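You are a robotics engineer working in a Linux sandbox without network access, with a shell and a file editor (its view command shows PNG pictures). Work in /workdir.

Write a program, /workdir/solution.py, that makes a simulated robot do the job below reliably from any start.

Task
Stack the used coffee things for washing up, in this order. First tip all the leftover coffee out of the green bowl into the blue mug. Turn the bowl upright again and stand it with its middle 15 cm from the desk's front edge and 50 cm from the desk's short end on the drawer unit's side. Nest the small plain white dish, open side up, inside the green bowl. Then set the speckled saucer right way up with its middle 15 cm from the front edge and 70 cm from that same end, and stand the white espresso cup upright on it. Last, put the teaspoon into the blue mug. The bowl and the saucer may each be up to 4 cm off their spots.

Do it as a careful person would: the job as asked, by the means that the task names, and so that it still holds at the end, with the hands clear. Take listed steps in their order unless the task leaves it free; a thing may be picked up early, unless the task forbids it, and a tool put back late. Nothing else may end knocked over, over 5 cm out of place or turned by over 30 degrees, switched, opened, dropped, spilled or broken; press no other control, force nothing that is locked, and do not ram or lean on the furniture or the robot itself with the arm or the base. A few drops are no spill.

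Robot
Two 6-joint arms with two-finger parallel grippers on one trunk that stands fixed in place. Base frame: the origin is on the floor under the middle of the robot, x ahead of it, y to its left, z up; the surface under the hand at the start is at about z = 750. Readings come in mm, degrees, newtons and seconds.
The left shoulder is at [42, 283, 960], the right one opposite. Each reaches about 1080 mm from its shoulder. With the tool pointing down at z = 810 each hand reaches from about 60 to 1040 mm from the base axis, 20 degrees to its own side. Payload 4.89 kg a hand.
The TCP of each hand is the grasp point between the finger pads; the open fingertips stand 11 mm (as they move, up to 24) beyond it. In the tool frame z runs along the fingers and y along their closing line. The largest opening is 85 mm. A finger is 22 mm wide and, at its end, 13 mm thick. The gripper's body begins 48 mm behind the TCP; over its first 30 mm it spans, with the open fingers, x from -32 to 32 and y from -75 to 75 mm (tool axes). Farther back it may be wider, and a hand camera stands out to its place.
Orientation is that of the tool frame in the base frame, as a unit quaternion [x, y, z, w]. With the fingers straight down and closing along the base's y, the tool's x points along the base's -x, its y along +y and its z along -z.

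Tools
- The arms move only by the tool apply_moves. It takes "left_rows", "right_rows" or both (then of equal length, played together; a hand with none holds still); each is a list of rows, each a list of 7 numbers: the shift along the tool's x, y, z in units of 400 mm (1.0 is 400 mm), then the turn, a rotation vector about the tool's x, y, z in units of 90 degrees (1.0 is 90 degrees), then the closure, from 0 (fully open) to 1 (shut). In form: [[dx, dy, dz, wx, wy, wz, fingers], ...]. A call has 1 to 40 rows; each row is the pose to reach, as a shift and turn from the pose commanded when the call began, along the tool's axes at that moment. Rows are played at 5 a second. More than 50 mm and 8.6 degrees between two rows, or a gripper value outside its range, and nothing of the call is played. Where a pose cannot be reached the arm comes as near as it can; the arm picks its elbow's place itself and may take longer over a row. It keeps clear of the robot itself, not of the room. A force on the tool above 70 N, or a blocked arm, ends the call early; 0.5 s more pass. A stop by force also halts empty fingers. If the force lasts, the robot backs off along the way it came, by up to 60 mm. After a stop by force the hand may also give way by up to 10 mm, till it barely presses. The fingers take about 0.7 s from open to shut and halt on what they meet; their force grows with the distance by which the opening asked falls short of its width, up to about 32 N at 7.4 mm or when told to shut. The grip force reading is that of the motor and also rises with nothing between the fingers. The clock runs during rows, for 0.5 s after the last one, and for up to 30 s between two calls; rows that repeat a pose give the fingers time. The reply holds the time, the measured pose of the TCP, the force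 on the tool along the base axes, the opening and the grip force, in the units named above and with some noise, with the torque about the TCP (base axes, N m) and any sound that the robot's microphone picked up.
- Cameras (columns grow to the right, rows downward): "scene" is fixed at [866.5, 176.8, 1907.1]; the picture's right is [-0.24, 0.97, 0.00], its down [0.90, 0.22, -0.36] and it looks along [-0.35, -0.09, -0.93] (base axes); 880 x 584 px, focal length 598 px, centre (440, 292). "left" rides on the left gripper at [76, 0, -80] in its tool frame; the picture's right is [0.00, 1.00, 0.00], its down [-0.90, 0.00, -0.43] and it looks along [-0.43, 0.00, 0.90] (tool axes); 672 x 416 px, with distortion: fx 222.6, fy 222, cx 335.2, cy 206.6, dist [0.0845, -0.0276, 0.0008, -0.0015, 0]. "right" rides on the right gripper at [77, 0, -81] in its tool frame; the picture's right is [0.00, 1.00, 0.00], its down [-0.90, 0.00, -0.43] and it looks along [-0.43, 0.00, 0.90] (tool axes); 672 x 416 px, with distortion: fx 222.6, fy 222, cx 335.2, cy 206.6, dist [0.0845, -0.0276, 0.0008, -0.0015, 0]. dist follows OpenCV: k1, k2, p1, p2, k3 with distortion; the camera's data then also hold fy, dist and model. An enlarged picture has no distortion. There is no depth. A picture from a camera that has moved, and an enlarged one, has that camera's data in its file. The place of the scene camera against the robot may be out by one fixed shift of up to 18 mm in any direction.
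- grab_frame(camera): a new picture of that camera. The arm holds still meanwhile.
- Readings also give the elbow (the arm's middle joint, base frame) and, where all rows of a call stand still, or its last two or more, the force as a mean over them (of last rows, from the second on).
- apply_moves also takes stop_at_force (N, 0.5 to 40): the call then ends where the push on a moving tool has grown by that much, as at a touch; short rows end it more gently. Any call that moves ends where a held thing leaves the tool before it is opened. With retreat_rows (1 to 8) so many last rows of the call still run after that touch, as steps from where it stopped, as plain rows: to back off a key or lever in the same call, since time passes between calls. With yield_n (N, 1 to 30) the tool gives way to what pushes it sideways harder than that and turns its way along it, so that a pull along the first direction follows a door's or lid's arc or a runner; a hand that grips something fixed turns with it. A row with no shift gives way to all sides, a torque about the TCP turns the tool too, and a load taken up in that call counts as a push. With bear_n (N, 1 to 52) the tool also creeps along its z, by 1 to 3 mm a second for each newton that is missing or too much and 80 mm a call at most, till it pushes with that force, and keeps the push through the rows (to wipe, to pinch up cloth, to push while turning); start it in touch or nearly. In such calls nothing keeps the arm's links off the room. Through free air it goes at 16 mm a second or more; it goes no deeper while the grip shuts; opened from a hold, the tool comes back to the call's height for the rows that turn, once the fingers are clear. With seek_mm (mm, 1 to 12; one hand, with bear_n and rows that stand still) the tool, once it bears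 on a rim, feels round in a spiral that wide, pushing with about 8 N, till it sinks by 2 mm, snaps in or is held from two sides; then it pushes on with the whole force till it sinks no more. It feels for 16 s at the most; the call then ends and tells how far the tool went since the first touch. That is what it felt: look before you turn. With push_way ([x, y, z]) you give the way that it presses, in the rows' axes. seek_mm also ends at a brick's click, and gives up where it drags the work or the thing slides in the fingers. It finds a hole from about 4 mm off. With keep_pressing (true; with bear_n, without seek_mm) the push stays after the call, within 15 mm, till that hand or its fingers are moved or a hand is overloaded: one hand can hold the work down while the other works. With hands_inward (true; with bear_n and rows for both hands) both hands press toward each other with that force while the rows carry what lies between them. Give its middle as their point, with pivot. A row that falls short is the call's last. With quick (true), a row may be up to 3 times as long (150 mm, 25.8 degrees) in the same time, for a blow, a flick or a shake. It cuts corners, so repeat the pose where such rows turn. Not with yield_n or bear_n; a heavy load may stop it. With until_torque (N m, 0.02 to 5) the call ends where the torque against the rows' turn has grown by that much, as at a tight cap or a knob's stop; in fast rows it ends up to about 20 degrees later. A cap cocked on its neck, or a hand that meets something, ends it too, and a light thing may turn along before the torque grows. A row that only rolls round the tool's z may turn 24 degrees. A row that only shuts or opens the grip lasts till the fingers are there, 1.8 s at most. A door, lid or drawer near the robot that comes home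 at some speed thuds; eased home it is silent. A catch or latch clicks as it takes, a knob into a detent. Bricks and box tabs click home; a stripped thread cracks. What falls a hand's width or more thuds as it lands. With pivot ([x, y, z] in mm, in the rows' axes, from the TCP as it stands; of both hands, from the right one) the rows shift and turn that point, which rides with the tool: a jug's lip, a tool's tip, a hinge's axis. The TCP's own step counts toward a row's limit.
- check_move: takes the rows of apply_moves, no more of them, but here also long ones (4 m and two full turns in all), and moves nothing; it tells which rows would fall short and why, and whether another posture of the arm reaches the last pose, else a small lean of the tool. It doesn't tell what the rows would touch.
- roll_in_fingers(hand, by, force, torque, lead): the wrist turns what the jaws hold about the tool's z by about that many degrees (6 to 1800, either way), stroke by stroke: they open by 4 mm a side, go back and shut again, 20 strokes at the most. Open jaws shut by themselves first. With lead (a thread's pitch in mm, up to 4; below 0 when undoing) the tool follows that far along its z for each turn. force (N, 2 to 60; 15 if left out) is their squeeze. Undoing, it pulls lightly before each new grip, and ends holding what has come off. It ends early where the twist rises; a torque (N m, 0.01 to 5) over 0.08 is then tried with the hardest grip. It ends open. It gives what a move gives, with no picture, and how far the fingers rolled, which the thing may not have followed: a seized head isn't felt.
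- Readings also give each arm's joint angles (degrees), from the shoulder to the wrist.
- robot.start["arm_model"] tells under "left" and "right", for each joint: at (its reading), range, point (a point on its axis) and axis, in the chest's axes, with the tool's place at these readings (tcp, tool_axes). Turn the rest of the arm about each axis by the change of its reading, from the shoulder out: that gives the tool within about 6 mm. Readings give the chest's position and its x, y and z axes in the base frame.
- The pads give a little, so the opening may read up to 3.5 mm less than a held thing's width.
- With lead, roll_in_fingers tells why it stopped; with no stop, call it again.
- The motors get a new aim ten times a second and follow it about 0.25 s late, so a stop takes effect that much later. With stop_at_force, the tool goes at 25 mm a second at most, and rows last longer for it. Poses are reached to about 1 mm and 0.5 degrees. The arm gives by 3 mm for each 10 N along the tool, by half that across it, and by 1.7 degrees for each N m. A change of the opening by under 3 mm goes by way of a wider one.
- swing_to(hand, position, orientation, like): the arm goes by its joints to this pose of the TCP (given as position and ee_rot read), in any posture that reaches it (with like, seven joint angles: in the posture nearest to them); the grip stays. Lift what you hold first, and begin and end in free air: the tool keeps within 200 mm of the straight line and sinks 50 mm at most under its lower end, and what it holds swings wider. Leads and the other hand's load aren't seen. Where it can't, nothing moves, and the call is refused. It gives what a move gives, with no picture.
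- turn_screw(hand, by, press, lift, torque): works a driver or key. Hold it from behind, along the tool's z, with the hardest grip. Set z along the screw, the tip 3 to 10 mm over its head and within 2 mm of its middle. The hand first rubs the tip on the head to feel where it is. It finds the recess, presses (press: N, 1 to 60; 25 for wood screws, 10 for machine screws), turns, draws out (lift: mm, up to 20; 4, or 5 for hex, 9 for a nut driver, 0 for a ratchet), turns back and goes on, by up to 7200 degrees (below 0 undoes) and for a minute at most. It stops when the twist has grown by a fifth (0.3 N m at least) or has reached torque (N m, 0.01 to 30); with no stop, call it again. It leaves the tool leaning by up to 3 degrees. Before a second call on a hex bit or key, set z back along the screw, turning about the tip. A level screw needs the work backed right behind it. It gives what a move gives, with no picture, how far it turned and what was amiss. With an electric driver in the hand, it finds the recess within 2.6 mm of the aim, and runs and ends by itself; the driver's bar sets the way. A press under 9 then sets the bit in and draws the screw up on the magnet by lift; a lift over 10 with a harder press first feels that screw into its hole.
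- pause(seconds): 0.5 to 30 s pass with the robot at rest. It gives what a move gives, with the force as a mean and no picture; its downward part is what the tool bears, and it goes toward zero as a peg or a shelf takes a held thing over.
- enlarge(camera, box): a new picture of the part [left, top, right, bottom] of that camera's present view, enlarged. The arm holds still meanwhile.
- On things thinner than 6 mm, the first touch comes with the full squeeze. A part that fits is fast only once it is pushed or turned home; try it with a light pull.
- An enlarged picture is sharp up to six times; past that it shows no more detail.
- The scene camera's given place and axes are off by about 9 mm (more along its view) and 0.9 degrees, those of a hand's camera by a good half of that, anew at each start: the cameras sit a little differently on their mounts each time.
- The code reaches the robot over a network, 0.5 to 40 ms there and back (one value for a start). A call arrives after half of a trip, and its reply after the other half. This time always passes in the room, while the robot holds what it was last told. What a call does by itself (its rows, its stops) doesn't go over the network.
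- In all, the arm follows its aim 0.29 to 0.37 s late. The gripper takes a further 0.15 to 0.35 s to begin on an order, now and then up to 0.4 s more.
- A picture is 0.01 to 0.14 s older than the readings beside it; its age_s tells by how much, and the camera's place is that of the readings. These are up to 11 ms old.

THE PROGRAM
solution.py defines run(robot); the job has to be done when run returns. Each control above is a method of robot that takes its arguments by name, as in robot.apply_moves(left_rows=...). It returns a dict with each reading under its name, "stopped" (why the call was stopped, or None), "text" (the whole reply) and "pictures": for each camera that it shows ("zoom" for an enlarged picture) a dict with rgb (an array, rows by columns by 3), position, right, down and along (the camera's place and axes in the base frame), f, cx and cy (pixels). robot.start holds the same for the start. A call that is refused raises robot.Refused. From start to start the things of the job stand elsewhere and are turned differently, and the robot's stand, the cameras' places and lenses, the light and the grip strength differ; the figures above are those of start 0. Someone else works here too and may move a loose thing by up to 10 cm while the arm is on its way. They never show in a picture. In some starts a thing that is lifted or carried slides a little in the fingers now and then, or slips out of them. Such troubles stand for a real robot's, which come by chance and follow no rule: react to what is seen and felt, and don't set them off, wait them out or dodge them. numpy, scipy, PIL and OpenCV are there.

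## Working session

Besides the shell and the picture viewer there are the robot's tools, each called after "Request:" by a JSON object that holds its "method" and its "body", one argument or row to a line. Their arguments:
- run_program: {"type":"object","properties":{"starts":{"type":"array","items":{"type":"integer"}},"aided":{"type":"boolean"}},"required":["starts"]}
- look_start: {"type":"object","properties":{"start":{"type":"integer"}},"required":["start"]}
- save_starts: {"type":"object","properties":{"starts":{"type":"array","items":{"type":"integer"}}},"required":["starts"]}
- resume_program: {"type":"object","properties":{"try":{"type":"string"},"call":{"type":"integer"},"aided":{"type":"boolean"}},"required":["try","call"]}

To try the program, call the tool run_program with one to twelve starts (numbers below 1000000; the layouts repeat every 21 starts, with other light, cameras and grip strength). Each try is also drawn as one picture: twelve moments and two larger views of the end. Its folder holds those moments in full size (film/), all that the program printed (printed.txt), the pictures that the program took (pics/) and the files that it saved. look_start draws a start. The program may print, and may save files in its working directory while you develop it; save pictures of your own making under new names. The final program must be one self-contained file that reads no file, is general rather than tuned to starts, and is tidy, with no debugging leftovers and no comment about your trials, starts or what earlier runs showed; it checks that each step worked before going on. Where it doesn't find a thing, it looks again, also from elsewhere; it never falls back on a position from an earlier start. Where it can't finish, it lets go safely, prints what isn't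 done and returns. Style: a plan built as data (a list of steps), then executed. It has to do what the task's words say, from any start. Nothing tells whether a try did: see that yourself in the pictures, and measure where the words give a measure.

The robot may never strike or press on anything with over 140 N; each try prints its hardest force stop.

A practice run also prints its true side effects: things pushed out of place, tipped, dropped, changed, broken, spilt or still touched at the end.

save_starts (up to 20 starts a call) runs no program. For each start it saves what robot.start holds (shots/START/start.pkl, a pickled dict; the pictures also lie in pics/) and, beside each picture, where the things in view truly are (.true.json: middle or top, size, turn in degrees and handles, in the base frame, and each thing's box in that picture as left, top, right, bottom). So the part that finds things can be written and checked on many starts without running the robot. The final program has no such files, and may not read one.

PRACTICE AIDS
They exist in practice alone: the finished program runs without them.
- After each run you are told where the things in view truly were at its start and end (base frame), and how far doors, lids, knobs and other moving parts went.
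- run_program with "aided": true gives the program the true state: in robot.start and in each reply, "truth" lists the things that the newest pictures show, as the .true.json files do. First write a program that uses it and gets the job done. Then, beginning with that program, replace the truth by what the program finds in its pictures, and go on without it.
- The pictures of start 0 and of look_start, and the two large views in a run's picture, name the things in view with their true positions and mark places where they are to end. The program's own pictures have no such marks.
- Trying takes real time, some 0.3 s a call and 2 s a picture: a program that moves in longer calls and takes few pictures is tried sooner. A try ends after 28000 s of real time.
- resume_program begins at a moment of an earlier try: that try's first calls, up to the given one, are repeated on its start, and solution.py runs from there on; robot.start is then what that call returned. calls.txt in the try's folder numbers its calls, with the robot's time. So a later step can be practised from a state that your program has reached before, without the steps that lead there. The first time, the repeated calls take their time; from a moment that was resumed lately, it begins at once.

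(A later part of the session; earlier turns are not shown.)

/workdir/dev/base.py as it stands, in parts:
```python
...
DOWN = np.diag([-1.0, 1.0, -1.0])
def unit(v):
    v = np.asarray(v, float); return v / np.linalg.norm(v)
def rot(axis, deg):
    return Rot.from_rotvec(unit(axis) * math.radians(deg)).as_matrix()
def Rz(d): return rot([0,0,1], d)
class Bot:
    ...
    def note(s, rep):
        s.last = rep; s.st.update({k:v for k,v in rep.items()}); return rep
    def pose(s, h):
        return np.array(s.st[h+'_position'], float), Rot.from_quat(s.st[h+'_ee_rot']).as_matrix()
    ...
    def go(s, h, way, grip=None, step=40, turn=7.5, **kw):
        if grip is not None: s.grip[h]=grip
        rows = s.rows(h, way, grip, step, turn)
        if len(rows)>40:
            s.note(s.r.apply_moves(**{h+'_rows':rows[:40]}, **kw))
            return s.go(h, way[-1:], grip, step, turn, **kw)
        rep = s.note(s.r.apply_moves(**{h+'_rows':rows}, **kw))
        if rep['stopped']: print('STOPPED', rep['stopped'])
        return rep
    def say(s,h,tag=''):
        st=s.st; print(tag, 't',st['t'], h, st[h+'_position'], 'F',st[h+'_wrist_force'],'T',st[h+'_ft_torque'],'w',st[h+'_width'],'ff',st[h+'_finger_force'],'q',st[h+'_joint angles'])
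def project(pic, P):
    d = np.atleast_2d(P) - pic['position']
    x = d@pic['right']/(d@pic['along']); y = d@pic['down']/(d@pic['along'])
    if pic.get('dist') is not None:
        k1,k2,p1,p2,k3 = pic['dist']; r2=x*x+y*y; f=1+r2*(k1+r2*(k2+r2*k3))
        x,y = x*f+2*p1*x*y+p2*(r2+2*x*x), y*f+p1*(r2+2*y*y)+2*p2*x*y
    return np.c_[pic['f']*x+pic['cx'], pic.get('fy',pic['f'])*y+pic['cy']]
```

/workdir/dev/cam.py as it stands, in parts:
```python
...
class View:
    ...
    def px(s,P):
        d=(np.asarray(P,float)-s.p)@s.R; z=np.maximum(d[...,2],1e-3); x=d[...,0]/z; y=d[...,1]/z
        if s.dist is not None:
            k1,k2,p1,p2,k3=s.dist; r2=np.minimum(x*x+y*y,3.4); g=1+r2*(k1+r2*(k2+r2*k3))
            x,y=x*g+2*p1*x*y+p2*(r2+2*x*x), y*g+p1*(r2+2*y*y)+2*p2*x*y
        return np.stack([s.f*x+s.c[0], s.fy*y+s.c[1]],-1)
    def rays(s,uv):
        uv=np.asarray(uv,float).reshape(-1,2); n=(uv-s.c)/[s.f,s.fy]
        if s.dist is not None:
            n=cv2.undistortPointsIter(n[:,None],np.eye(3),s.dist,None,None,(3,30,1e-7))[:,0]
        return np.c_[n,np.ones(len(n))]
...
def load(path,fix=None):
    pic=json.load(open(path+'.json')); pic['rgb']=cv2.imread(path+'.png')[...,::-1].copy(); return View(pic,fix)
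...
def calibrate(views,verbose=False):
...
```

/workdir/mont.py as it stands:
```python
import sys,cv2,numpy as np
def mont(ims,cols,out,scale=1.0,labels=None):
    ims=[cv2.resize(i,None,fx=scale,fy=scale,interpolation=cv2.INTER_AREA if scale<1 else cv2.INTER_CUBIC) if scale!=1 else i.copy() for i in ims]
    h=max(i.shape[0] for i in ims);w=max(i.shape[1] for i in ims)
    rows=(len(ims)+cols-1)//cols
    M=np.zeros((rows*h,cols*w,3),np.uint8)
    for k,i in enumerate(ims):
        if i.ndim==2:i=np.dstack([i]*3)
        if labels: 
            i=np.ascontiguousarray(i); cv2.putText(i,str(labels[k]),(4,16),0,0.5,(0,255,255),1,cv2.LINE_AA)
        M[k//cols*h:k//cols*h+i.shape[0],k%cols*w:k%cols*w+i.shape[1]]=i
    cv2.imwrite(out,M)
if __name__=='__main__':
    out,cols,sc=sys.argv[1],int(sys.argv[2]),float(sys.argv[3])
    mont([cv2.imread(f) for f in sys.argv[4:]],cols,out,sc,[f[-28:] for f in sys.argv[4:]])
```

View /workdir/v/a.png

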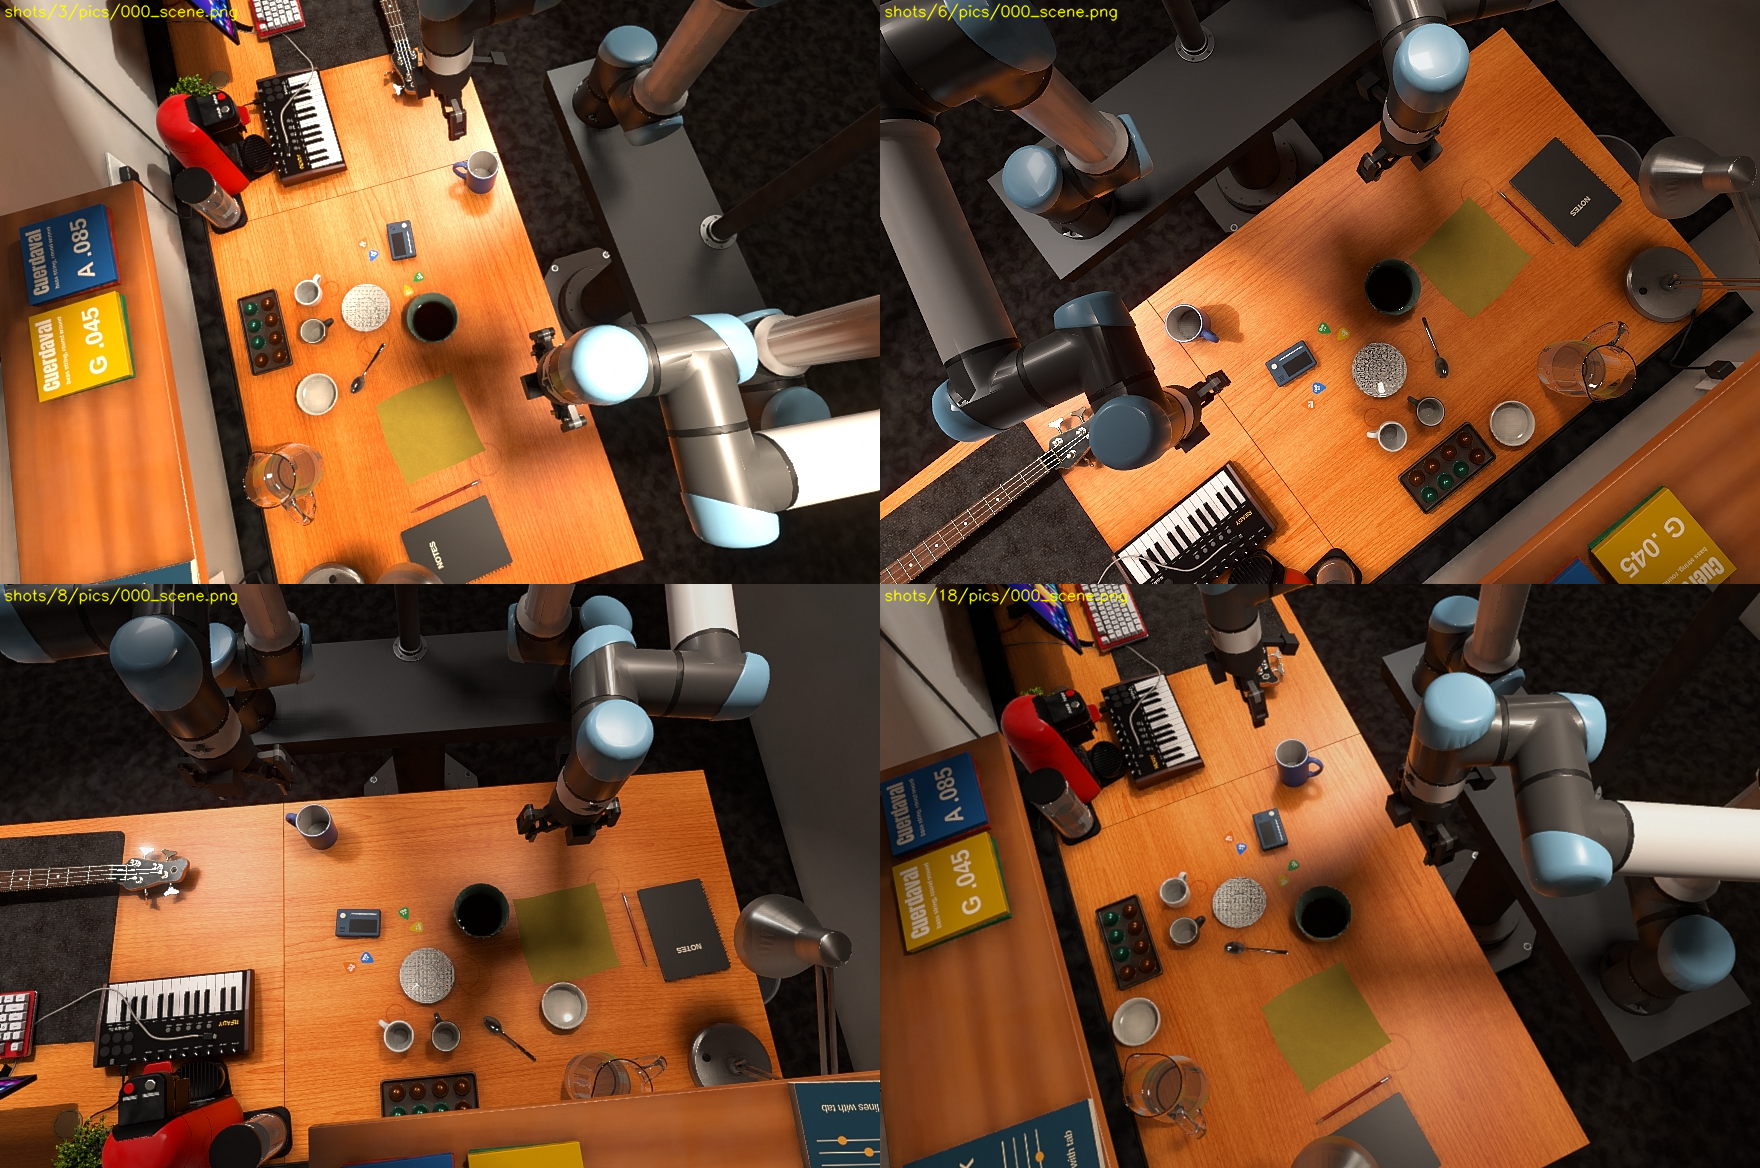

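```bash
cd /workdir; cat > dev/t3.py <<'E'
import sys; sys.path.insert(0,'dev')
from cam import *
def off(s):
    t=[t for t in json.load(open(f'shots/{s}/pics/000_scene.true.json'))['things'] if t['name']=='side desk top'][0]['top']
    return np.array([t[0]-500,t[1]-100,0.])
def tri(obs):
    A=np.zeros((3,3));b=np.zeros(3)
    for s,uv in obs:
        v=load(f'shots/{s}/pics/000_scene'); d=v.rays([uv])[0]@v.R.T; d/=np.linalg.norm(d); M=np.eye(3)-np.outer(d,d); A+=M;b+=M@(v.p-off(s))
    return np.linalg.solve(A,b).round()
print('shelf corner',tri([(3,(138,181)),(8,(309,1124-584)),(18,(1003-880,735-584))]))
print('lamp knob',tri([(6,(1735-880,172)),(8,(830,947-584)),(0,(760,530))]))
print('lamp rim centre',tri([(6,(1680-880,178)),(8,(778,936-584)),(0,(715,495))]))
print('jug top',tri([(3,(272,485)),(6,(1608-880,372)),(18,(1152-880,1082-584))]))
print('jug foot',tri([(3,(297,468)),(6,(1568-880,366)),(18,(1181-880,1077-584))]))
print('dark cup',tri([(3,(313,330)),(6,(1430-880,411)),(8,(446,1036-584)),(18,(1183-880,931-584))]))
print('tank top',tri([(3,(193,186)),(18,(1050-880,787-584)),(8,(250,1143-584))]))
E
python3 dev/t3.py
```

```text
shelf corner [ 941. -196. 1342.]
lamp knob [ 798.  501. 1210.]
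lamp rim centre [ 766.  476. 1148.]
jug top [972. 250. 997.]
jug foot [955. 241. 874.]
dark cup [867. -36. 840.]
tank top [1005. -382.  975.]
```

```bash
cd /workdir; cat > dev/e2.py <<'E'
def run(robot):
    b=Bot(robot)
    T={t['name']:t for t in robot.start['truth']}
    def grab(h): return robot.grab_frame(camera=h)['pictures'][h]
    def zoom(h,name,r=85):
        pic=grab(h)
        c=np.array(T[name]['centre']); u=project(pic,c)[0]; d=np.linalg.norm(c-pic['position'])
        s=max(r*pic['f']/d,35)
        box=[int(max(0,u[0]-s*1.3)),int(max(0,u[1]-s)),int(min(671,u[0]+s*1.3)),int(min(415,u[1]+s))]
        robot.enlarge(camera=h,box=box)
    for h,sg in (('left',1),('right',-1)):
        home=b.pose(h)
        b.go(h,[([home[0][0],home[0][1],1000],DOWN),([640,sg*40,980],DOWN)]); b.go(h,[b.pose(h)]); grab(h)
        b.go(h,[([640,sg*40,980],Rz(-70)@DOWN)]); grab(h)
        b.go(h,[([640,sg*40,980],Rz(70)@DOWN)]); grab(h)
        if h=='left':
            R=Rz(-90)@rot([0,1,0],-50)@DOWN
            b.go(h,[([588,200,980],Rz(-90)@DOWN),([588,140,900],R),([588,140,825],R)]); zoom(h,'slop bowl',70); b.say(h)
            b.go(h,[([745,90,900],R),([745,70,790],R)]); zoom(h,'saucer',60); b.say(h)
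            b.go(h,[([600,150,950],R),([500,300,1000],DOWN)])
        else:
            R=Rz(0)@rot([0,1,0],-40)@DOWN
            b.go(h,[([700,-156,950],DOWN),([790,-156,830],R)]); zoom(h,'espresso cup',45); b.say(h)
            b.go(h,[([700,-156,950],DOWN)])
E
cat dev/base.py dev/e2.py > solution.py
```

```text
(no output)
```

Request:
{"method": "run_program", "body": {
  "starts": [0],
  "aided": true
}}

```text
start 0: the program ran to its end; ended at 43 s after 25 calls; force stops 0; side effects: none; picture: runs/004_start0/film.png
truly, at the start (base frame, mm): slop bowl middle [588.0, 11.0, 779.0], turned 116.0 degrees; mug middle [451.0, -274.0, 797.0], turned -145.0 degrees; side desk top top [500.0, 100.0, 750.0], turned -90.0 degrees; sugar dish middle [835.0, 210.0, 765.0], turned -90.0 degrees; saucer middle [745.0, -75.0, 758.0], turned -90.0 degrees; espresso cup middle [876.0, -156.0, 778.0], turned 146.0 degrees; teaspoon middle [845.0, 69.0, 757.0], turned 37.0 degrees; tuner power button middle [597.0, -252.0, 770.0], slid to -0.0 (shut 0.0, open 2.0); chromatic tuner middle [615.0, -220.0, 758.0], turned -96.0 degrees; pick middle [601.0, -115.0, 751.0], turned 112.0 degrees
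truly, at the end (base frame, mm): slop bowl middle [588.0, 11.0, 779.0], turned 116.0 degrees; mug middle [451.0, -274.0, 797.0], turned -145.0 degrees; side desk top top [500.0, 100.0, 750.0], turned -90.0 degrees; sugar dish middle [835.0, 210.0, 765.0], turned -90.0 degrees; saucer middle [745.0, -75.0, 758.0], turned -90.0 degrees; espresso cup middle [876.0, -156.0, 778.0], turned 146.0 degrees; teaspoon middle [845.0, 69.0, 757.0], turned 37.0 degrees; pick middle [696.0, -204.0, 750.0], turned 147.0 degrees; pick middle [709.0, -246.0, 750.0], turned -36.0 degrees; chromatic tuner middle [615.0, -220.0, 758.0], turned -96.0 degrees; pick middle [635.0, -92.0, 751.0], turned 9.0 degrees; pick middle [601.0, -115.0, 751.0], turned 112.0 degrees; tuner power button middle [597.0, -252.0, 770.0], slid to -0.0 (shut 0.0, open 2.0); espresso cup middle [865.0, -50.0, 778.0], turned -160.0 degrees; cleaning cloth middle [678.0, 243.0, 751.0]; pencil middle [680.0, 400.0, 754.0], turned 7.0 degrees
truly, parts that move: tuner power button slides from 0 (shut) to 2 (open) mm: -0 at the start, -0 to -0 on the way, -0 at the end
 t 19.6 left [590.0, 139.2, 824.9] F [-0.2, -0.1, -1.2] T [-0.03, 0.02, 0.01] w 85.2 ff 0.0 q [-4.2, 31.0, 0.0, 117.7, 143.5, 40.2, -97.1]
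 t 21.9 left [745.2, 71.0, 790.8] F [-0.2, -0.6, 0.0] T [0.04, -0.03, -0.01] w 85.2 ff 0.0 q [2.5, 50.4, 0.0, 87.2, 140.4, 40.1, -86.2]
 t 41.5 right [790.1, -155.6, 830.0] F [0.3, 0.0, -0.3] T [0.02, 0.02, 0.02] w 85.3 ff 0.1 q [12.5, 44.9, 0.0, 97.3, 181.7, 98.0, 10.0]
```

```bash
cd /workdir; ls runs/004_start0/pics/*.png | xargs -n1 basename | tr '\n' ' '; cat > dev/t4.py <<'E'
import sys,time,glob; sys.path.insert(0,'dev'); sys.path.insert(0,'.')
from cam import *
from mont import mont
d='runs/004_start0/pics/'
L=sorted(f[:-4] for f in glob.glob(d+'*left.png')); Rr=sorted(f[:-4] for f in glob.glob(d+'*right.png')); Z=sorted(f[:-4] for f in glob.glob(d+'*zoom.png'))
fl=calibrate([load(n) for n in L[:4]],True); calibrate([load(n) for n in L[2:4]],True);calibrate([load(n) for n in L[:3]],True)
fr=calibrate([load(n) for n in Rr[:4]],True); calibrate([load(n) for n in Rr[2:4]],True)
np.save('dev/fix0.npy',[fl,fr])
prof={'bowl':((588,11),[(60.5,808),(51,755),(47,750)]),'saucer':((745,-75),[(59.5,766),(27,753),(25,750)]),'cup':((885,-162),[(30,806),(29.5,778),(18,750)]),'dish':((835,210),[(47.5,781),(44,755),(38,750)]),'mug':((466,-264),[(39,845),(39,752)])}
def draw(path,fix,name):
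    v=load(path,fix); im=cv2.resize(v.rgb[...,::-1],None,fx=1.4,fy=1.4,interpolation=cv2.INTER_CUBIC); im=(255*(im/255.)**0.7).astype(np.uint8)
    (x,y),pr=prof[name]; a=np.radians(np.arange(0,360,4))
    for r,z in pr:
        for u in v.px(np.c_[x+r*np.cos(a),y+r*np.sin(a),np.full(len(a),z)]): cv2.circle(im,tuple(((u+.5)*1.4*8-4).astype(int)),8,(0,255,0),-1,cv2.LINE_AA,3)
    return im
o='runs/003_start0/pics/'
mont([draw(Z[0],fl,'bowl'),draw(Z[1],fl,'saucer'),draw(Z[2],fr,'cup'),draw(o+'027_zoom',fl,'dish'),draw(o+'003_zoom',fl,'bowl'),draw(o+'036_zoom',fr,'mug')],2,'v/a.png')
E
python3 dev/t4.py
```

```text
000_left.png 000_right.png 000_scene.png 004_left.png 006_left.png 009_left.png 012_left.png 013_zoom.png 015_left.png 016_zoom.png 021_right.png 024_right.png 026_right.png 029_right.png 030_zoom.png [ -4.62  -1.09 -12.53   0.3    0.52  -0.17] [99, 132, 133, 95, 104, 61] median 2.29 inl 167
[ -4.52  -0.87 -12.25   0.33   0.51  -0.21] [89, 104, 109, 54, 94, 63] median 1.65 inl 183
[ 1.8000e-01 -6.5140e+01  3.1332e+02  1.0000e-02 -4.0000e-02 -2.0000e-02] [61] median 0.04 inl 61
[ 0. -0.  0.  0.  0.  0.] [0] median nan inl 0
[ -4.42  -1.   -12.26   0.26   0.45  -0.07] [99, 132, 133] median 1.93 inl 122
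[ -4.61  -1.16 -12.01   0.25   0.47  -0.07] [85, 103, 108] median 1.49 inl 120
[-3.27  3.45 -4.4   0.25 -0.36  0.42] [99, 67, 153, 123, 121, 63] median 3.75 inl 137
[-3.47  3.67 -4.42  0.26 -0.33  0.42] [56, 46, 129, 110, 85, 38] median 1.77 inl 167
[-1.1000e-01 -6.5240e+01  3.1334e+02  0.0000e+00  7.0000e-02  4.0000e-02] [63] median 0.03 inl 63
[0. 0. 0. 0. 0. 0.] [0] median nan inl 0
numpy/_core/fromnumeric.py:3860: RuntimeWarning: Mean of empty slice.
  return _methods._mean(a, axis=axis, dtype=dtype,
numpy/_core/_methods.py:144: RuntimeWarning: invalid value encountered in scalar divide
  ret = ret.dtype.type(ret / rcount)
```

View /workdir/v/a.png

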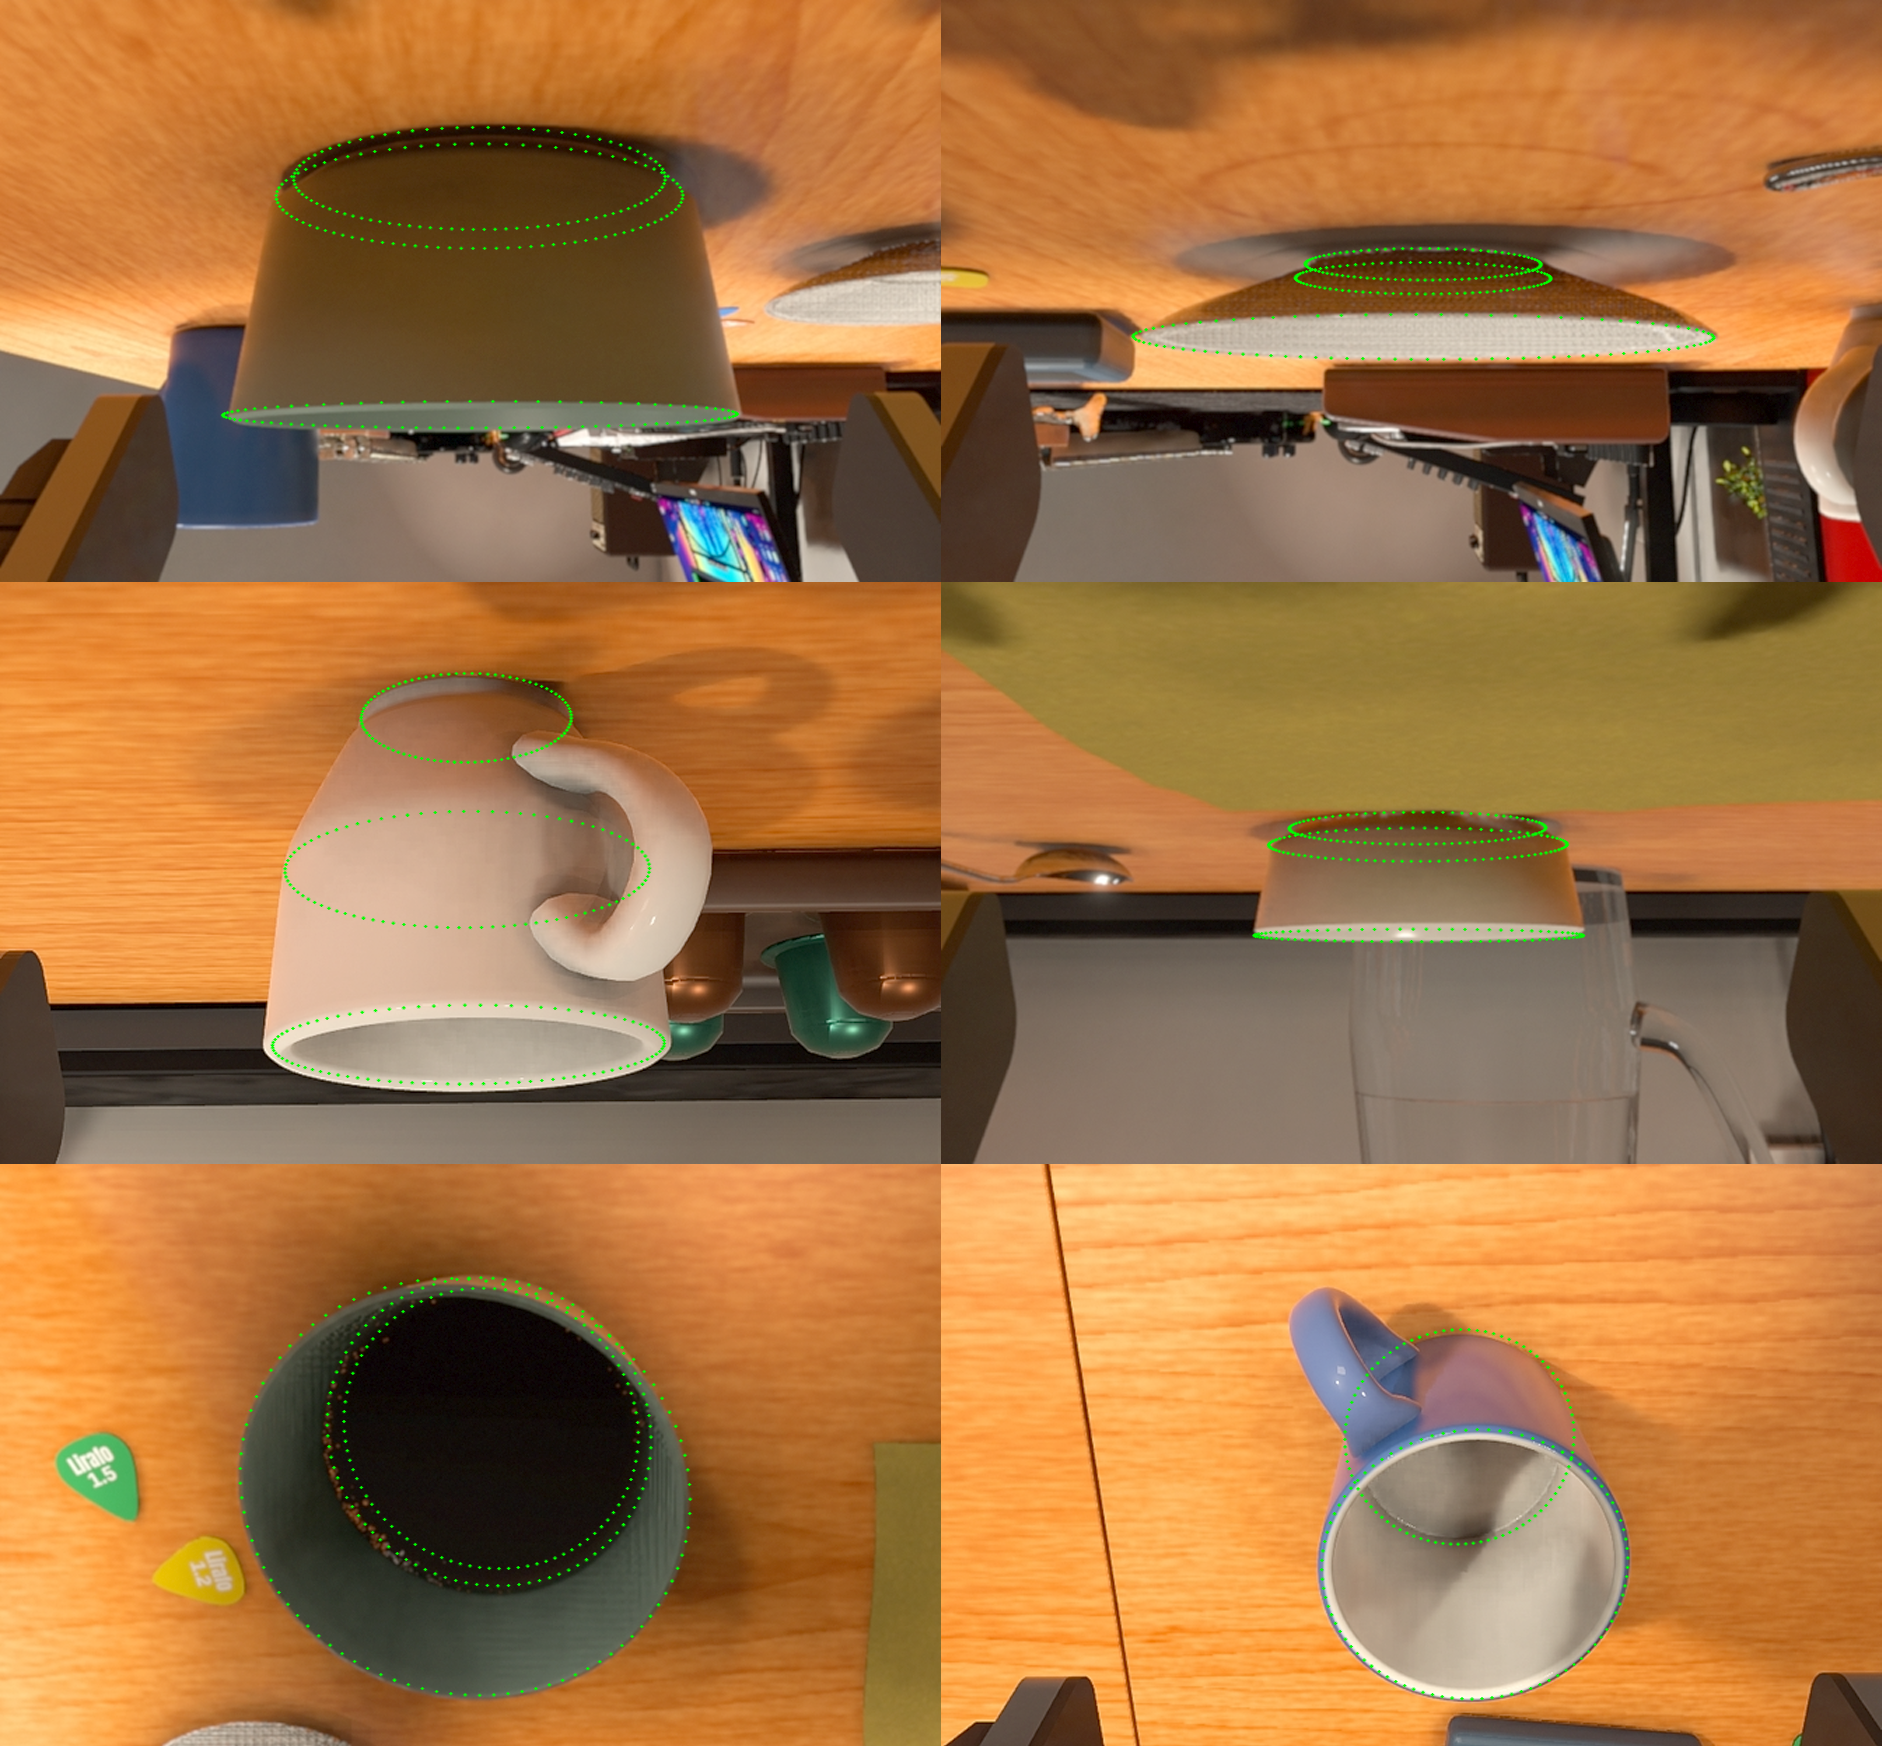

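```bash
cd /workdir; cat > dev/geo.py <<'E'
UP=np.array([0,0,1.0])
def way(deg): return np.array([math.cos(math.radians(deg)),math.sin(math.radians(deg)),0.0])
def rim_grasp(r,h,flare,depth,az,side,lean=0.0):
    e=way(az); g=math.radians(flare); w=e*math.sin(g)+UP*math.cos(g); n=e*math.cos(g)-UP*math.sin(g)
    y=side*n; R=np.column_stack([np.cross(y,-w),y,-w])
    return e*r+UP*h-w*depth, rot(n,lean)@R
def lip_height(tilt,inset):
    # least height of the lip over the mug's rim so that the bowl clears it
    a=np.radians(np.arange(0,360,5)); zs=np.linspace(0,58,20); A,Z=np.meshgrid(a,zs); Rr=50.2+Z*9.8/58
    P=np.c_[(Rr*np.cos(A)).ravel()-60,(Rr*np.sin(A)).ravel(),Z.ravel()-58]@rot([0,1,0],tilt).T
    d=np.hypot(P[:,0]-inset,P[:,1]); m=(d>30)&(d<46)
    return -P[m,2].min()
def pour_pose(mug,u,tilt,back,gap=8):
    Ro=rot(np.cross(UP,u),tilt); lip=mug+UP*(95+gap+lip_height(tilt,back))-u*back
    return lip-Ro@(u*60+UP*58),Ro
E
cat > dev/t5.py <<'E'
import pickle
for f in('base','kin','geo'): exec(open(f'dev/{f}.py').read())
st=pickle.load(open('shots/0/start.pkl','rb'))
print([(t,round(lip_height(t,12))) for t in range(0,111,10)])
for h in('right','left'):
  a=Arm(st,h)
  for az in range(0,360,30):
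    for side in(1,-1):
        u=-way(az); g,Rg=rim_grasp(58.5,58,9.6,8,az,side); c=np.array([588,11,750.]); mug=np.array([466,-264,750.])
        q=a.at.copy(); qs=[]; p0,R0=a.fk(q)[:2]; w=Rot.from_matrix(Rg@R0.T).as_rotvec()
        path=[(p0+(c+g-p0)*k/10,Rot.from_rotvec(w*k/10).as_matrix()@R0) for k in range(1,11)]
        for t in range(0,101,10):
            o,Ro=pour_pose(mug,u,t,12); path.append((o+Ro@g,Ro@Rg))
        for p,R in path:
            q=a.ik(p,R,q)
            if q is None: break
            qs.append(q)
        if q is None: continue
        qs=np.array(qs); m=np.minimum(qs-a.range[:,0],a.range[:,1]-qs).min()
        if m>5: print(h,az,side,'margin',round(m),'q5',qs[:,4].min().round(),qs[:,4].max().round(),qs[-1].round(),a.fk(q)[2][3].round())
E
python3 dev/t5.py
```

```text
[(0, 58), (10, 55), (20, 51), (30, 41), (40, 28), (50, 19), (60, 12), (70, 6), (80, 0), (90, -3), (100, -7), (110, -8)]
right 60 1 margin 10 q5 8.0 96.0 [-38.   5. 140.  53.   8. -93.] [ 270. -577. 1061.]
right 90 1 margin 33 q5 29.0 99.0 [-31.  19. 120.  49.  31. -91.] [ 402. -616. 1061.]
right 120 1 margin 37 q5 49.0 100.0 [-20.  31. 100.  41.  51. -90.] [ 544. -593. 1061.]
right 150 1 margin 25 q5 69.0 99.0 [ -9.  41.  83.  34.  69. -90.] [ 656. -511. 1061.]
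right 150 -1 margin 20 q5 69.0 99.0 [-9. 41. 83. 34. 69. 90.] [ 656. -511. 1061.]
right 180 1 margin 15 q5 88.0 95.0 [  2.  47.  72.  28.  88. -90.] [ 714. -391. 1061.]
right 180 -1 margin 15 q5 88.0 95.0 [ 2. 47. 72. 28. 88. 90.] [ 714. -391. 1061.]
right 210 1 margin 14 q5 83.0 108.0 [ 13.  48.  70.  27. 107. -90.] [ 705. -266. 1061.]
right 210 -1 margin 14 q5 83.0 108.0 [ 13.  48.  70.  27. 107.  90.] [ 705. -266. 1061.]
right 240 -1 margin 21 q5 80.0 128.0 [ 23.  44.  78.  31. 127.  90.] [ 637. -171. 1061.]
right 270 -1 margin 20 q5 81.0 150.0 [ 31.  36.  93.  38. 149.  91.] [ 532. -130. 1061.]
left 0 1 margin 14 q5 84.0 156.0 [ 66.  68.  62. 222. 156. -91.] [ 340. -213.  861.]
left 0 -1 margin 14 q5 84.0 156.0 [ 66.  68.  62. 222. 156.  89.] [ 340. -213.  861.]
left 240 -1 margin 19 q5 -1.0 100.0 [ 31.  48.  72.  53.  -1. -67.] [ 619.   76. 1053.]
```

```bash
cd /workdir; cat > dev/e3.py <<'E'
def look_pose(eye,target,roll=0):
    # tool pose that puts the hand camera at eye, looking at target, camera above the fingers
    a=unit(np.array(target,float)-eye); r=unit(np.cross(a,UP)); d=np.cross(a,r)
    C=np.column_stack([r,d,a])@Rz(roll); Ct=np.array([[0,1,0],[-.9027,0,-.4303],[-.4303,0,.9027]]).T
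    R=Rot.from_matrix(C@Ct.T).as_matrix(); return np.array(eye,float)-R@[76,0,-80],R
def run(robot):
    b=Bot(robot)
    T={t['name']:t for t in robot.start['truth']}
    def grab(h): return robot.grab_frame(camera=h)
    def zoom(h,c,r=85):
        pic=grab(h)['pictures'][h] if h!='scene' else robot.start['pictures']['scene']
        c=np.array(c); u=project(pic,c)[0]; d=np.linalg.norm(c-pic['position'])
        s=max(r*pic['f']/d,35)
        box=[int(max(0,u[0]-s*1.3)),int(max(0,u[1]-s)),int(min(671,u[0]+s*1.3)),int(min(415,u[1]+s))]
        return robot.enlarge(camera=h,box=box)
    def weigh(tag):
        b.note(robot.pause(seconds=1.0)); b.say(h,tag)
    h='right'; az=120; u=-way(az)
    g,Rg=rim_grasp(58.5,58,9.6,8,az,1); c=np.array([588,11,750.]); mug=np.array([466,-264,750.])
    b.go('left',[([500,330,1050],DOWN)])
    b.go(h,[(c+g-Rg[:,2]*90,Rg)],grip=0.6); weigh('above'); grab(h)
    b.go(h,[(c+g,Rg)],step=15,stop_at_force=8); b.say(h,'down')
    b.go(h,[b.pose(h)],grip=1.0); b.say(h,'shut'); weigh('shut')
    b.go(h,[(c+g+UP*20,Rg)],step=8); weigh('lift'); print([t for t in grab(h)['truth'] if 'bowl' in t['name']])
    b.go(h,[(c+g+UP*110,Rg)],step=15)
    def at(t):
        o,Ro=pour_pose(mug,u,t,12); return o+Ro@g,Ro@Rg
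    b.go(h,[at(0)],step=15); weigh('over')
    b.go('left',[([520,60,1000],DOWN),look_pose(np.array([560,20,930.]),mug+UP*100,180)])
    b.go(h,[at(t) for t in range(4,37,4)]); weigh('36')
    for t0 in range(36,100,8):
        b.go(h,[at(t0+k) for k in range(1,9)]); b.say(h,t0+8); zoom('left',mug+UP*120,100); 
        if t0 in(52,76): print([t for t in grab(h)['truth'] if 'bowl' in t['name']])
    weigh('end');weigh('end')
    b.go('left',[([520,60,1000],DOWN),([500,400,1050],DOWN)])
    b.go(h,[at(t) for t in range(96,-1,-6)]); weigh('back')
    c2=np.array([450,150,750.])
    b.go(h,[(c2+g+UP*60,Rg),(c2+g+UP*12,Rg)],step=25)
    b.go(h,[(c2+g-UP*6,Rg)],step=4,stop_at_force=5); b.say(h,'placed'); weigh('placed')
    b.go(h,[b.pose(h)],grip=0.65); b.say(h,'open')
    b.go(h,[(c2+g-Rg[:,2]*100,Rg)],step=20); print([t for t in grab(h)['truth'] if 'bowl' in t['name']])
    b.go(h,[([450,-264,1000],DOWN)],grip=0); zoom(h,mug+UP*60,80)
E
cat dev/base.py dev/geo.py dev/e3.py > solution.py
```

```text
(no output)
```

Request:
{"method": "run_program", "body": {
  "starts": [0],
  "aided": true
}}

```text
start 0: the program ran to its end; ended at 80 s after 56 calls; force stops 0; side effects: something was spilt; picture: runs/005_start0/film.png
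truly, at the start (base frame, mm): slop bowl middle [588.0, 11.0, 779.0], turned 116.0 degrees; mug middle [451.0, -274.0, 797.0], turned -145.0 degrees; side desk top top [500.0, 100.0, 750.0], turned -90.0 degrees; sugar dish middle [835.0, 210.0, 765.0], turned -90.0 degrees; saucer middle [745.0, -75.0, 758.0], turned -90.0 degrees; espresso cup middle [876.0, -156.0, 778.0], turned 146.0 degrees; teaspoon middle [845.0, 69.0, 757.0], turned 37.0 degrees; tuner power button middle [597.0, -252.0, 770.0], slid to -0.0 (shut 0.0, open 2.0); chromatic tuner middle [615.0, -220.0, 758.0], turned -96.0 degrees; pick middle [601.0, -115.0, 751.0], turned 112.0 degrees
truly, at the end (base frame, mm): slop bowl middle [450.0, 149.0, 779.0], turned 114.0 degrees; mug middle [451.0, -274.0, 797.0], turned -145.0 degrees; side desk top top [500.0, 100.0, 750.0], turned -90.0 degrees; sugar dish middle [835.0, 210.0, 765.0], turned -90.0 degrees; saucer middle [745.0, -75.0, 758.0], turned -90.0 degrees; espresso cup middle [876.0, -156.0, 778.0], turned 146.0 degrees; teaspoon middle [845.0, 69.0, 757.0], turned 37.0 degrees; tuner power button middle [597.0, -252.0, 770.0], slid to -0.0 (shut 0.0, open 2.0); chromatic tuner middle [615.0, -220.0, 758.0], turned -96.0 degrees; pick middle [601.0, -115.0, 751.0], turned 112.0 degrees; pencil middle [680.0, 400.0, 754.0], turned 7.0 degrees; pick middle [696.0, -204.0, 750.0], turned 147.0 degrees; pick middle [635.0, -92.0, 751.0], turned 9.0 degrees; pick middle [709.0, -246.0, 750.0], turned -36.0 degrees; notebook middle [690.0, 510.0, 756.0], turned -84.0 degrees; cleaning cloth middle [678.0, 243.0, 751.0]
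truly, parts that move: tuner power button slides from 0 (shut) to 2 (open) mm: -0 at the start, -0 to -0 on the way, -0 at the end; bass c piano key slides from 0 (shut) to 6 (open) mm: -0 at the start, -0 to -0 on the way, -0 at the end
.02] w 5.2 ff 29.8 q [-1.4, -1.6, 0.0, 122.2, 101.0, 60.8, -36.5]
52 t 37.8 right [421.1, -185.5, 958.4] F [-0.6, 0.4, -0.8] T [0.01, 0.02, 0.03] w 5.2 ff 29.9 q [-5.2, 0.8, 0.0, 120.0, 93.3, 56.8, -43.4]
60 t 40.2 right [428.0, -197.5, 961.8] F [-0.5, 0.5, -0.8] T [0.03, 0.04, 0.01] w 5.2 ff 29.9 q [-9.2, 4.7, 0.0, 117.3, 84.1, 53.2, -52.3]
[{'name': 'slop bowl', 'centre': [433.0, -207.0, 902.0], 'size': [122.0, 119.0, 58.0], 'yaw': 109.0, 'tilt': 59, 'foot_top_z': [829.0, 974.0]}]
68 t 42.6 right [433.6, -208.7, 965.6] F [-0.5, 0.1, -0.7] T [0.03, 0.01, 0.0] w 5.2 ff 29.9 q [-12.4, 8.5, 0.0, 114.6, 75.5, 51.0, -60.1]
76 t 45.0 right [442.4, -222.7, 967.2] F [-0.4, 0.1, -1.0] T [-0.02, 0.0, -0.03] w 5.2 ff 29.0 q [-15.2, 13.7, 0.0, 111.1, 66.4, 49.7, -68.5]
84 t 47.3 right [449.2, -235.9, 968.3] F [-0.8, -0.4, -0.4] T [-0.04, 0.03, 0.03] w 5.2 ff 29.4 q [-17.4, 19.0, 0.0, 107.8, 57.7, 49.3, -76.2]
[{'name': 'slop bowl', 'centre': [442.0, -225.0, 909.0], 'size': [122.0, 119.0, 58.0], 'yaw': 84.0, 'tilt': 82, 'foot_top_z': [839.0, 979.0]}]
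92 t 49.7 right [458.6, -250.6, 966.1] F [-0.3, 0.7, -0.9] T [0.01, -0.03, 0.01] w 5.2 ff 29.5 q [-19.2, 25.2, 0.0, 103.9, 49.2, 49.6, -83.1]
100 t 52.1 right [465.6, -264.2, 962.8] F [0.3, -0.1, -0.8] T [-0.03, 0.01, 0.03] w 5.2 ff 29.0 q [-20.4, 31.5, 0.0, 100.4, 41.2, 50.6, -90.4]
end t 53.7 right [465.7, -264.1, 962.7] F [-0.8, 0.7, -0.3] T [0.0, -0.02, -0.01] w 5.2 ff 29.2 q [-20.4, 31.5, 0.0, 100.4, 41.2, 50.6, -90.4]
end t 55.2 right [465.7, -264.1, 962.7] F [0.1, 0.0, -0.7] T [0.0, -0.02, 0.03] w 5.2 ff 29.3 q [-20.4, 31.5, 0.0, 100.4, 41.2, 50.6, -90.4]
back t 66.5 right [402.6, -152.8, 903.1] F [-0.7, 0.2, -0.2] T [0.01, 0.01, -0.01] w 5.2 ff 29.3 q [25.5, 1.8, 0.0, 126.9, 129.9, 99.6, -4.6]
STOPPED stopped in row 5 (right hand): the force on the tool changed by as much as was asked; the commanded pose now lies on the row's line, as far along as the tool got
placed t 72.1 right [421.6, 199.3, 800.0] F [-0.9, 0.3, 0.0] T [0.04, -0.03, -0.04] w 5.2 ff 29.5 q [52.0, 44.9, 0.0, 78.6, 119.6, 99.0, 22.3]
placed t 73.7 right [421.6, 199.2, 800.0] F [0.9, -0.3, 0.8] T [0.02, 0.0, 0.0] w 5.2 ff 29.4 q [52.0, 44.9, 0.0, 78.6, 119.5, 99.0, 22.3]
open t 75.1 right [421.5, 199.2, 799.9] F [0.0, -0.5, -0.7] T [-0.01, 0.03, 0.0] w 29.9 ff 0.0 q [52.0, 44.9, 0.0, 78.6, 119.5, 99.0, 22.3]
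[{'name': 'slop bowl', 'centre': [450.0, 149.0, 779.0], 'size': [122.0, 119.0, 58.0], 'yaw': 114.0, 'tilt': 0, 'foot_top_z': [750.0, 808.0]}]
```

```bash
cd /workdir; head -12 runs/005_start0/printed.txt | cut -c1-170; python3 mont.py v/a.png 3 0.8 runs/005_start0/pics/*zoom.png; cat runs/005_start0/calls.txt | tr '\n' ';' | sed 's/apply_moves/m/g; s/grab_frame/g/g'
```

```text
above t 6.1 right [552.2, 73.0, 888.3] F [0.2, 0.5, 0.0] T [0.01, -0.02, 0.0] w 34.0 ff 0.1 q [37.3, 35.3, 0.0, 81.7, 116.0, 99.4, 7.5]
down t 10.4 right [558.8, 59.8, 801.1] F [-0.5, 0.7, -0.7] T [0.02, -0.01, -0.01] w 34.0 ff 0.1 q [36.1, 41.0, 0.0, 86.6, 126.8, 99.4, 5.8]
shut t 11.8 right [558.7, 60.0, 800.9] F [0.2, 0.1, -0.3] T [0.02, 0.03, 0.01] w 5.2 ff 30.0 q [36.2, 41.2, 0.0, 86.4, 126.5, 99.8, 6.0]
shut t 13.3 right [558.7, 60.0, 800.9] F [-0.2, -0.6, -0.1] T [0.05, 0.03, 0.0] w 5.2 ff 29.6 q [36.2, 41.2, 0.0, 86.4, 126.5, 99.8, 6.0]
lift t 16.1 right [559.6, 61.2, 820.0] F [-1.0, 0.0, -1.6] T [0.08, 0.01, -0.01] w 5.2 ff 29.2 q [36.0, 39.8, 0.0, 85.3, 123.7, 99.0, 6.2]
[{'name': 'slop bowl', 'centre': [588.0, 11.0, 800.0], 'size': [122.0, 119.0, 58.0], 'yaw': 114.0, 'tilt': 1, 'foot_top_z': [769.0, 830.0]}]
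over t 24.0 right [402.8, -152.2, 902.3] F [0.3, 0.1, -1.4] T [0.04, 0.05, 0.03] w 5.2 ff 29.5 q [25.8, 2.1, 0.0, 126.6, 129.5, 99.9, -4.7]
36 t 33.2 right [409.5, -168.2, 948.6] F [-0.9, -0.5, -0.9] T [0.01, 0.04, 0.04] w 5.2 ff 29.2 q [3.7, -3.3, 0.0, 123.5, 107.9, 66.9, -28.7]
44 t 35.5 right [415.1, -176.3, 953.0] F [0.3, -0.2, -0.9] T [0.0, 0.02, -0.02] w 5.2 ff 29.8 q [-1.4, -1.6, 0.0, 122.2, 101.0, 60.8, -36.5]
52 t 37.8 right [421.1, -185.5, 958.4] F [-0.6, 0.4, -0.8] T [0.01, 0.02, 0.03] w 5.2 ff 29.9 q [-5.2, 0.8, 0.0, 120.0, 93.3, 56.8, -43.4]
60 t 40.2 right [428.0, -197.5, 961.8] F [-0.5, 0.5, -0.8] T [0.03, 0.04, 0.01] w 5.2 ff 29.9 q [-9.2, 4.7, 0.0, 117.3, 84.1, 53.2, -52.3]
[{'name': 'slop bowl', 'centre': [433.0, -207.0, 902.0], 'size': [122.0, 119.0, 58.0], 'yaw': 109.0, 'tilt': 59, 'foot_top_z': [829.0, 974.0]}]
1 1.7 s m;2 4.6 s m;3 6.1 s pause;4 6.1 s g;5 10.4 s m;6 11.8 s m;7 13.3 s pause;8 14.6 s m;9 16.1 s pause;10 16.2 s g;11 18.2 s m;12 22.5 s m;13 24.0 s pause;14 29.2 s m;15 31.7 s m;16 33.2 s pause;17 35.5 s m;18 35.5 s g;19 35.6 s enlarge;20 37.8 s m;21 37.9 s g;22 37.9 s enlarge;23 40.2 s m;24 40.2 s g;25 40.3 s enlarge;26 40.3 s g;27 42.6 s m;28 42.6 s g;29 42.7 s enlarge;30 45.0 s m;31 45.0 s g;32 45.0 s enlarge;33 47.3 s m;34 47.3 s g;35 47.4 s enlarge;36 47.4 s g;37 49.7 s m;38 49.7 s g;39 49.8 s enlarge;40 52.1 s m;41 52.1 s g;42 52.1 s enlarge;43 53.7 s pause;44 55.2 s pause;45 60.9 s m;46 64.9 s m;47 66.5 s pause;48 70.5 s m;49 72.1 s m;50 73.7 s pause;51 75.1 s m;52 77.0 s m;53 77.0 s g;54 80.2 s m;55 80.3 s g;56 80.3 s enlarge;
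```

View /workdir/v/a.png

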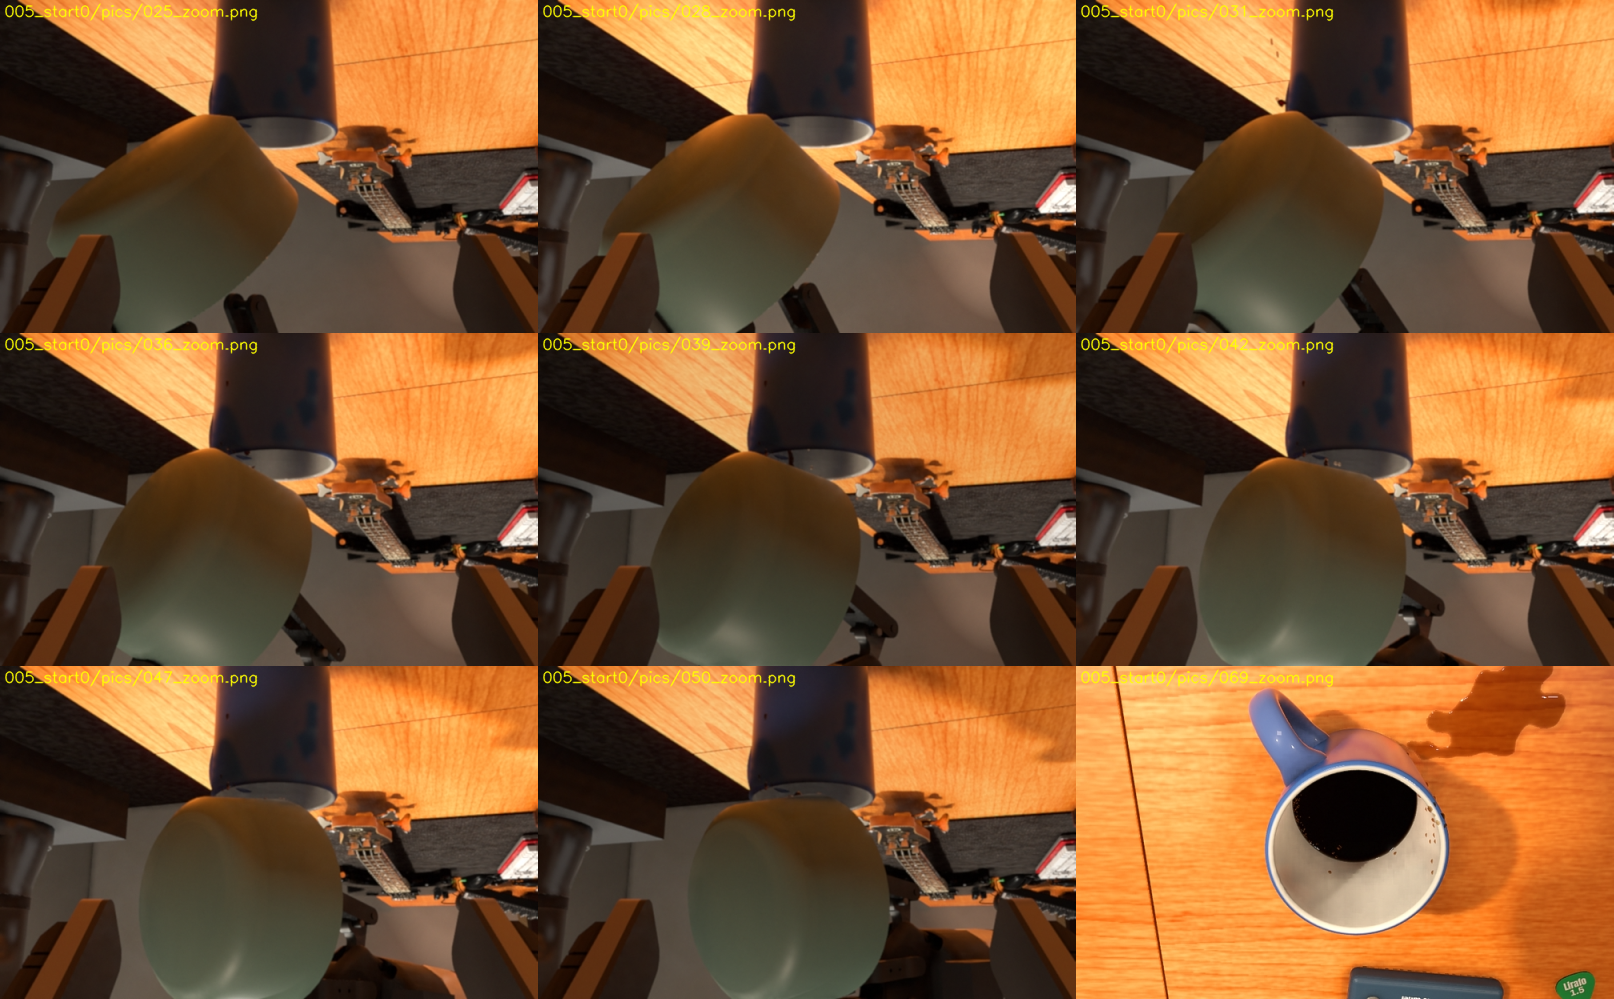

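```bash
cd /workdir; ls runs/005_start0/pics/*right.png | xargs -n1 basename | tr '\n' ' '; python3 - <<'E'
import cv2,glob,numpy as np
from mont import mont
d='runs/005_start0/pics/'
R=sorted(glob.glob(d+'*right.png'))
ims=[cv2.imread(f) for f in R[1:6]]+[cv2.imread(d+'031_zoom.png'),cv2.imread(d+'036_zoom.png'),cv2.imread(d+'039_zoom.png'),cv2.imread(d+'042_zoom.png')]
mont([(255*(i/255.)**0.7).astype(np.uint8) for i in ims],3,'v/a.png',0.95)
E
```

```text
000_right.png 005_right.png 012_right.png 032_right.png 043_right.png 065_right.png 068_right.png 
```

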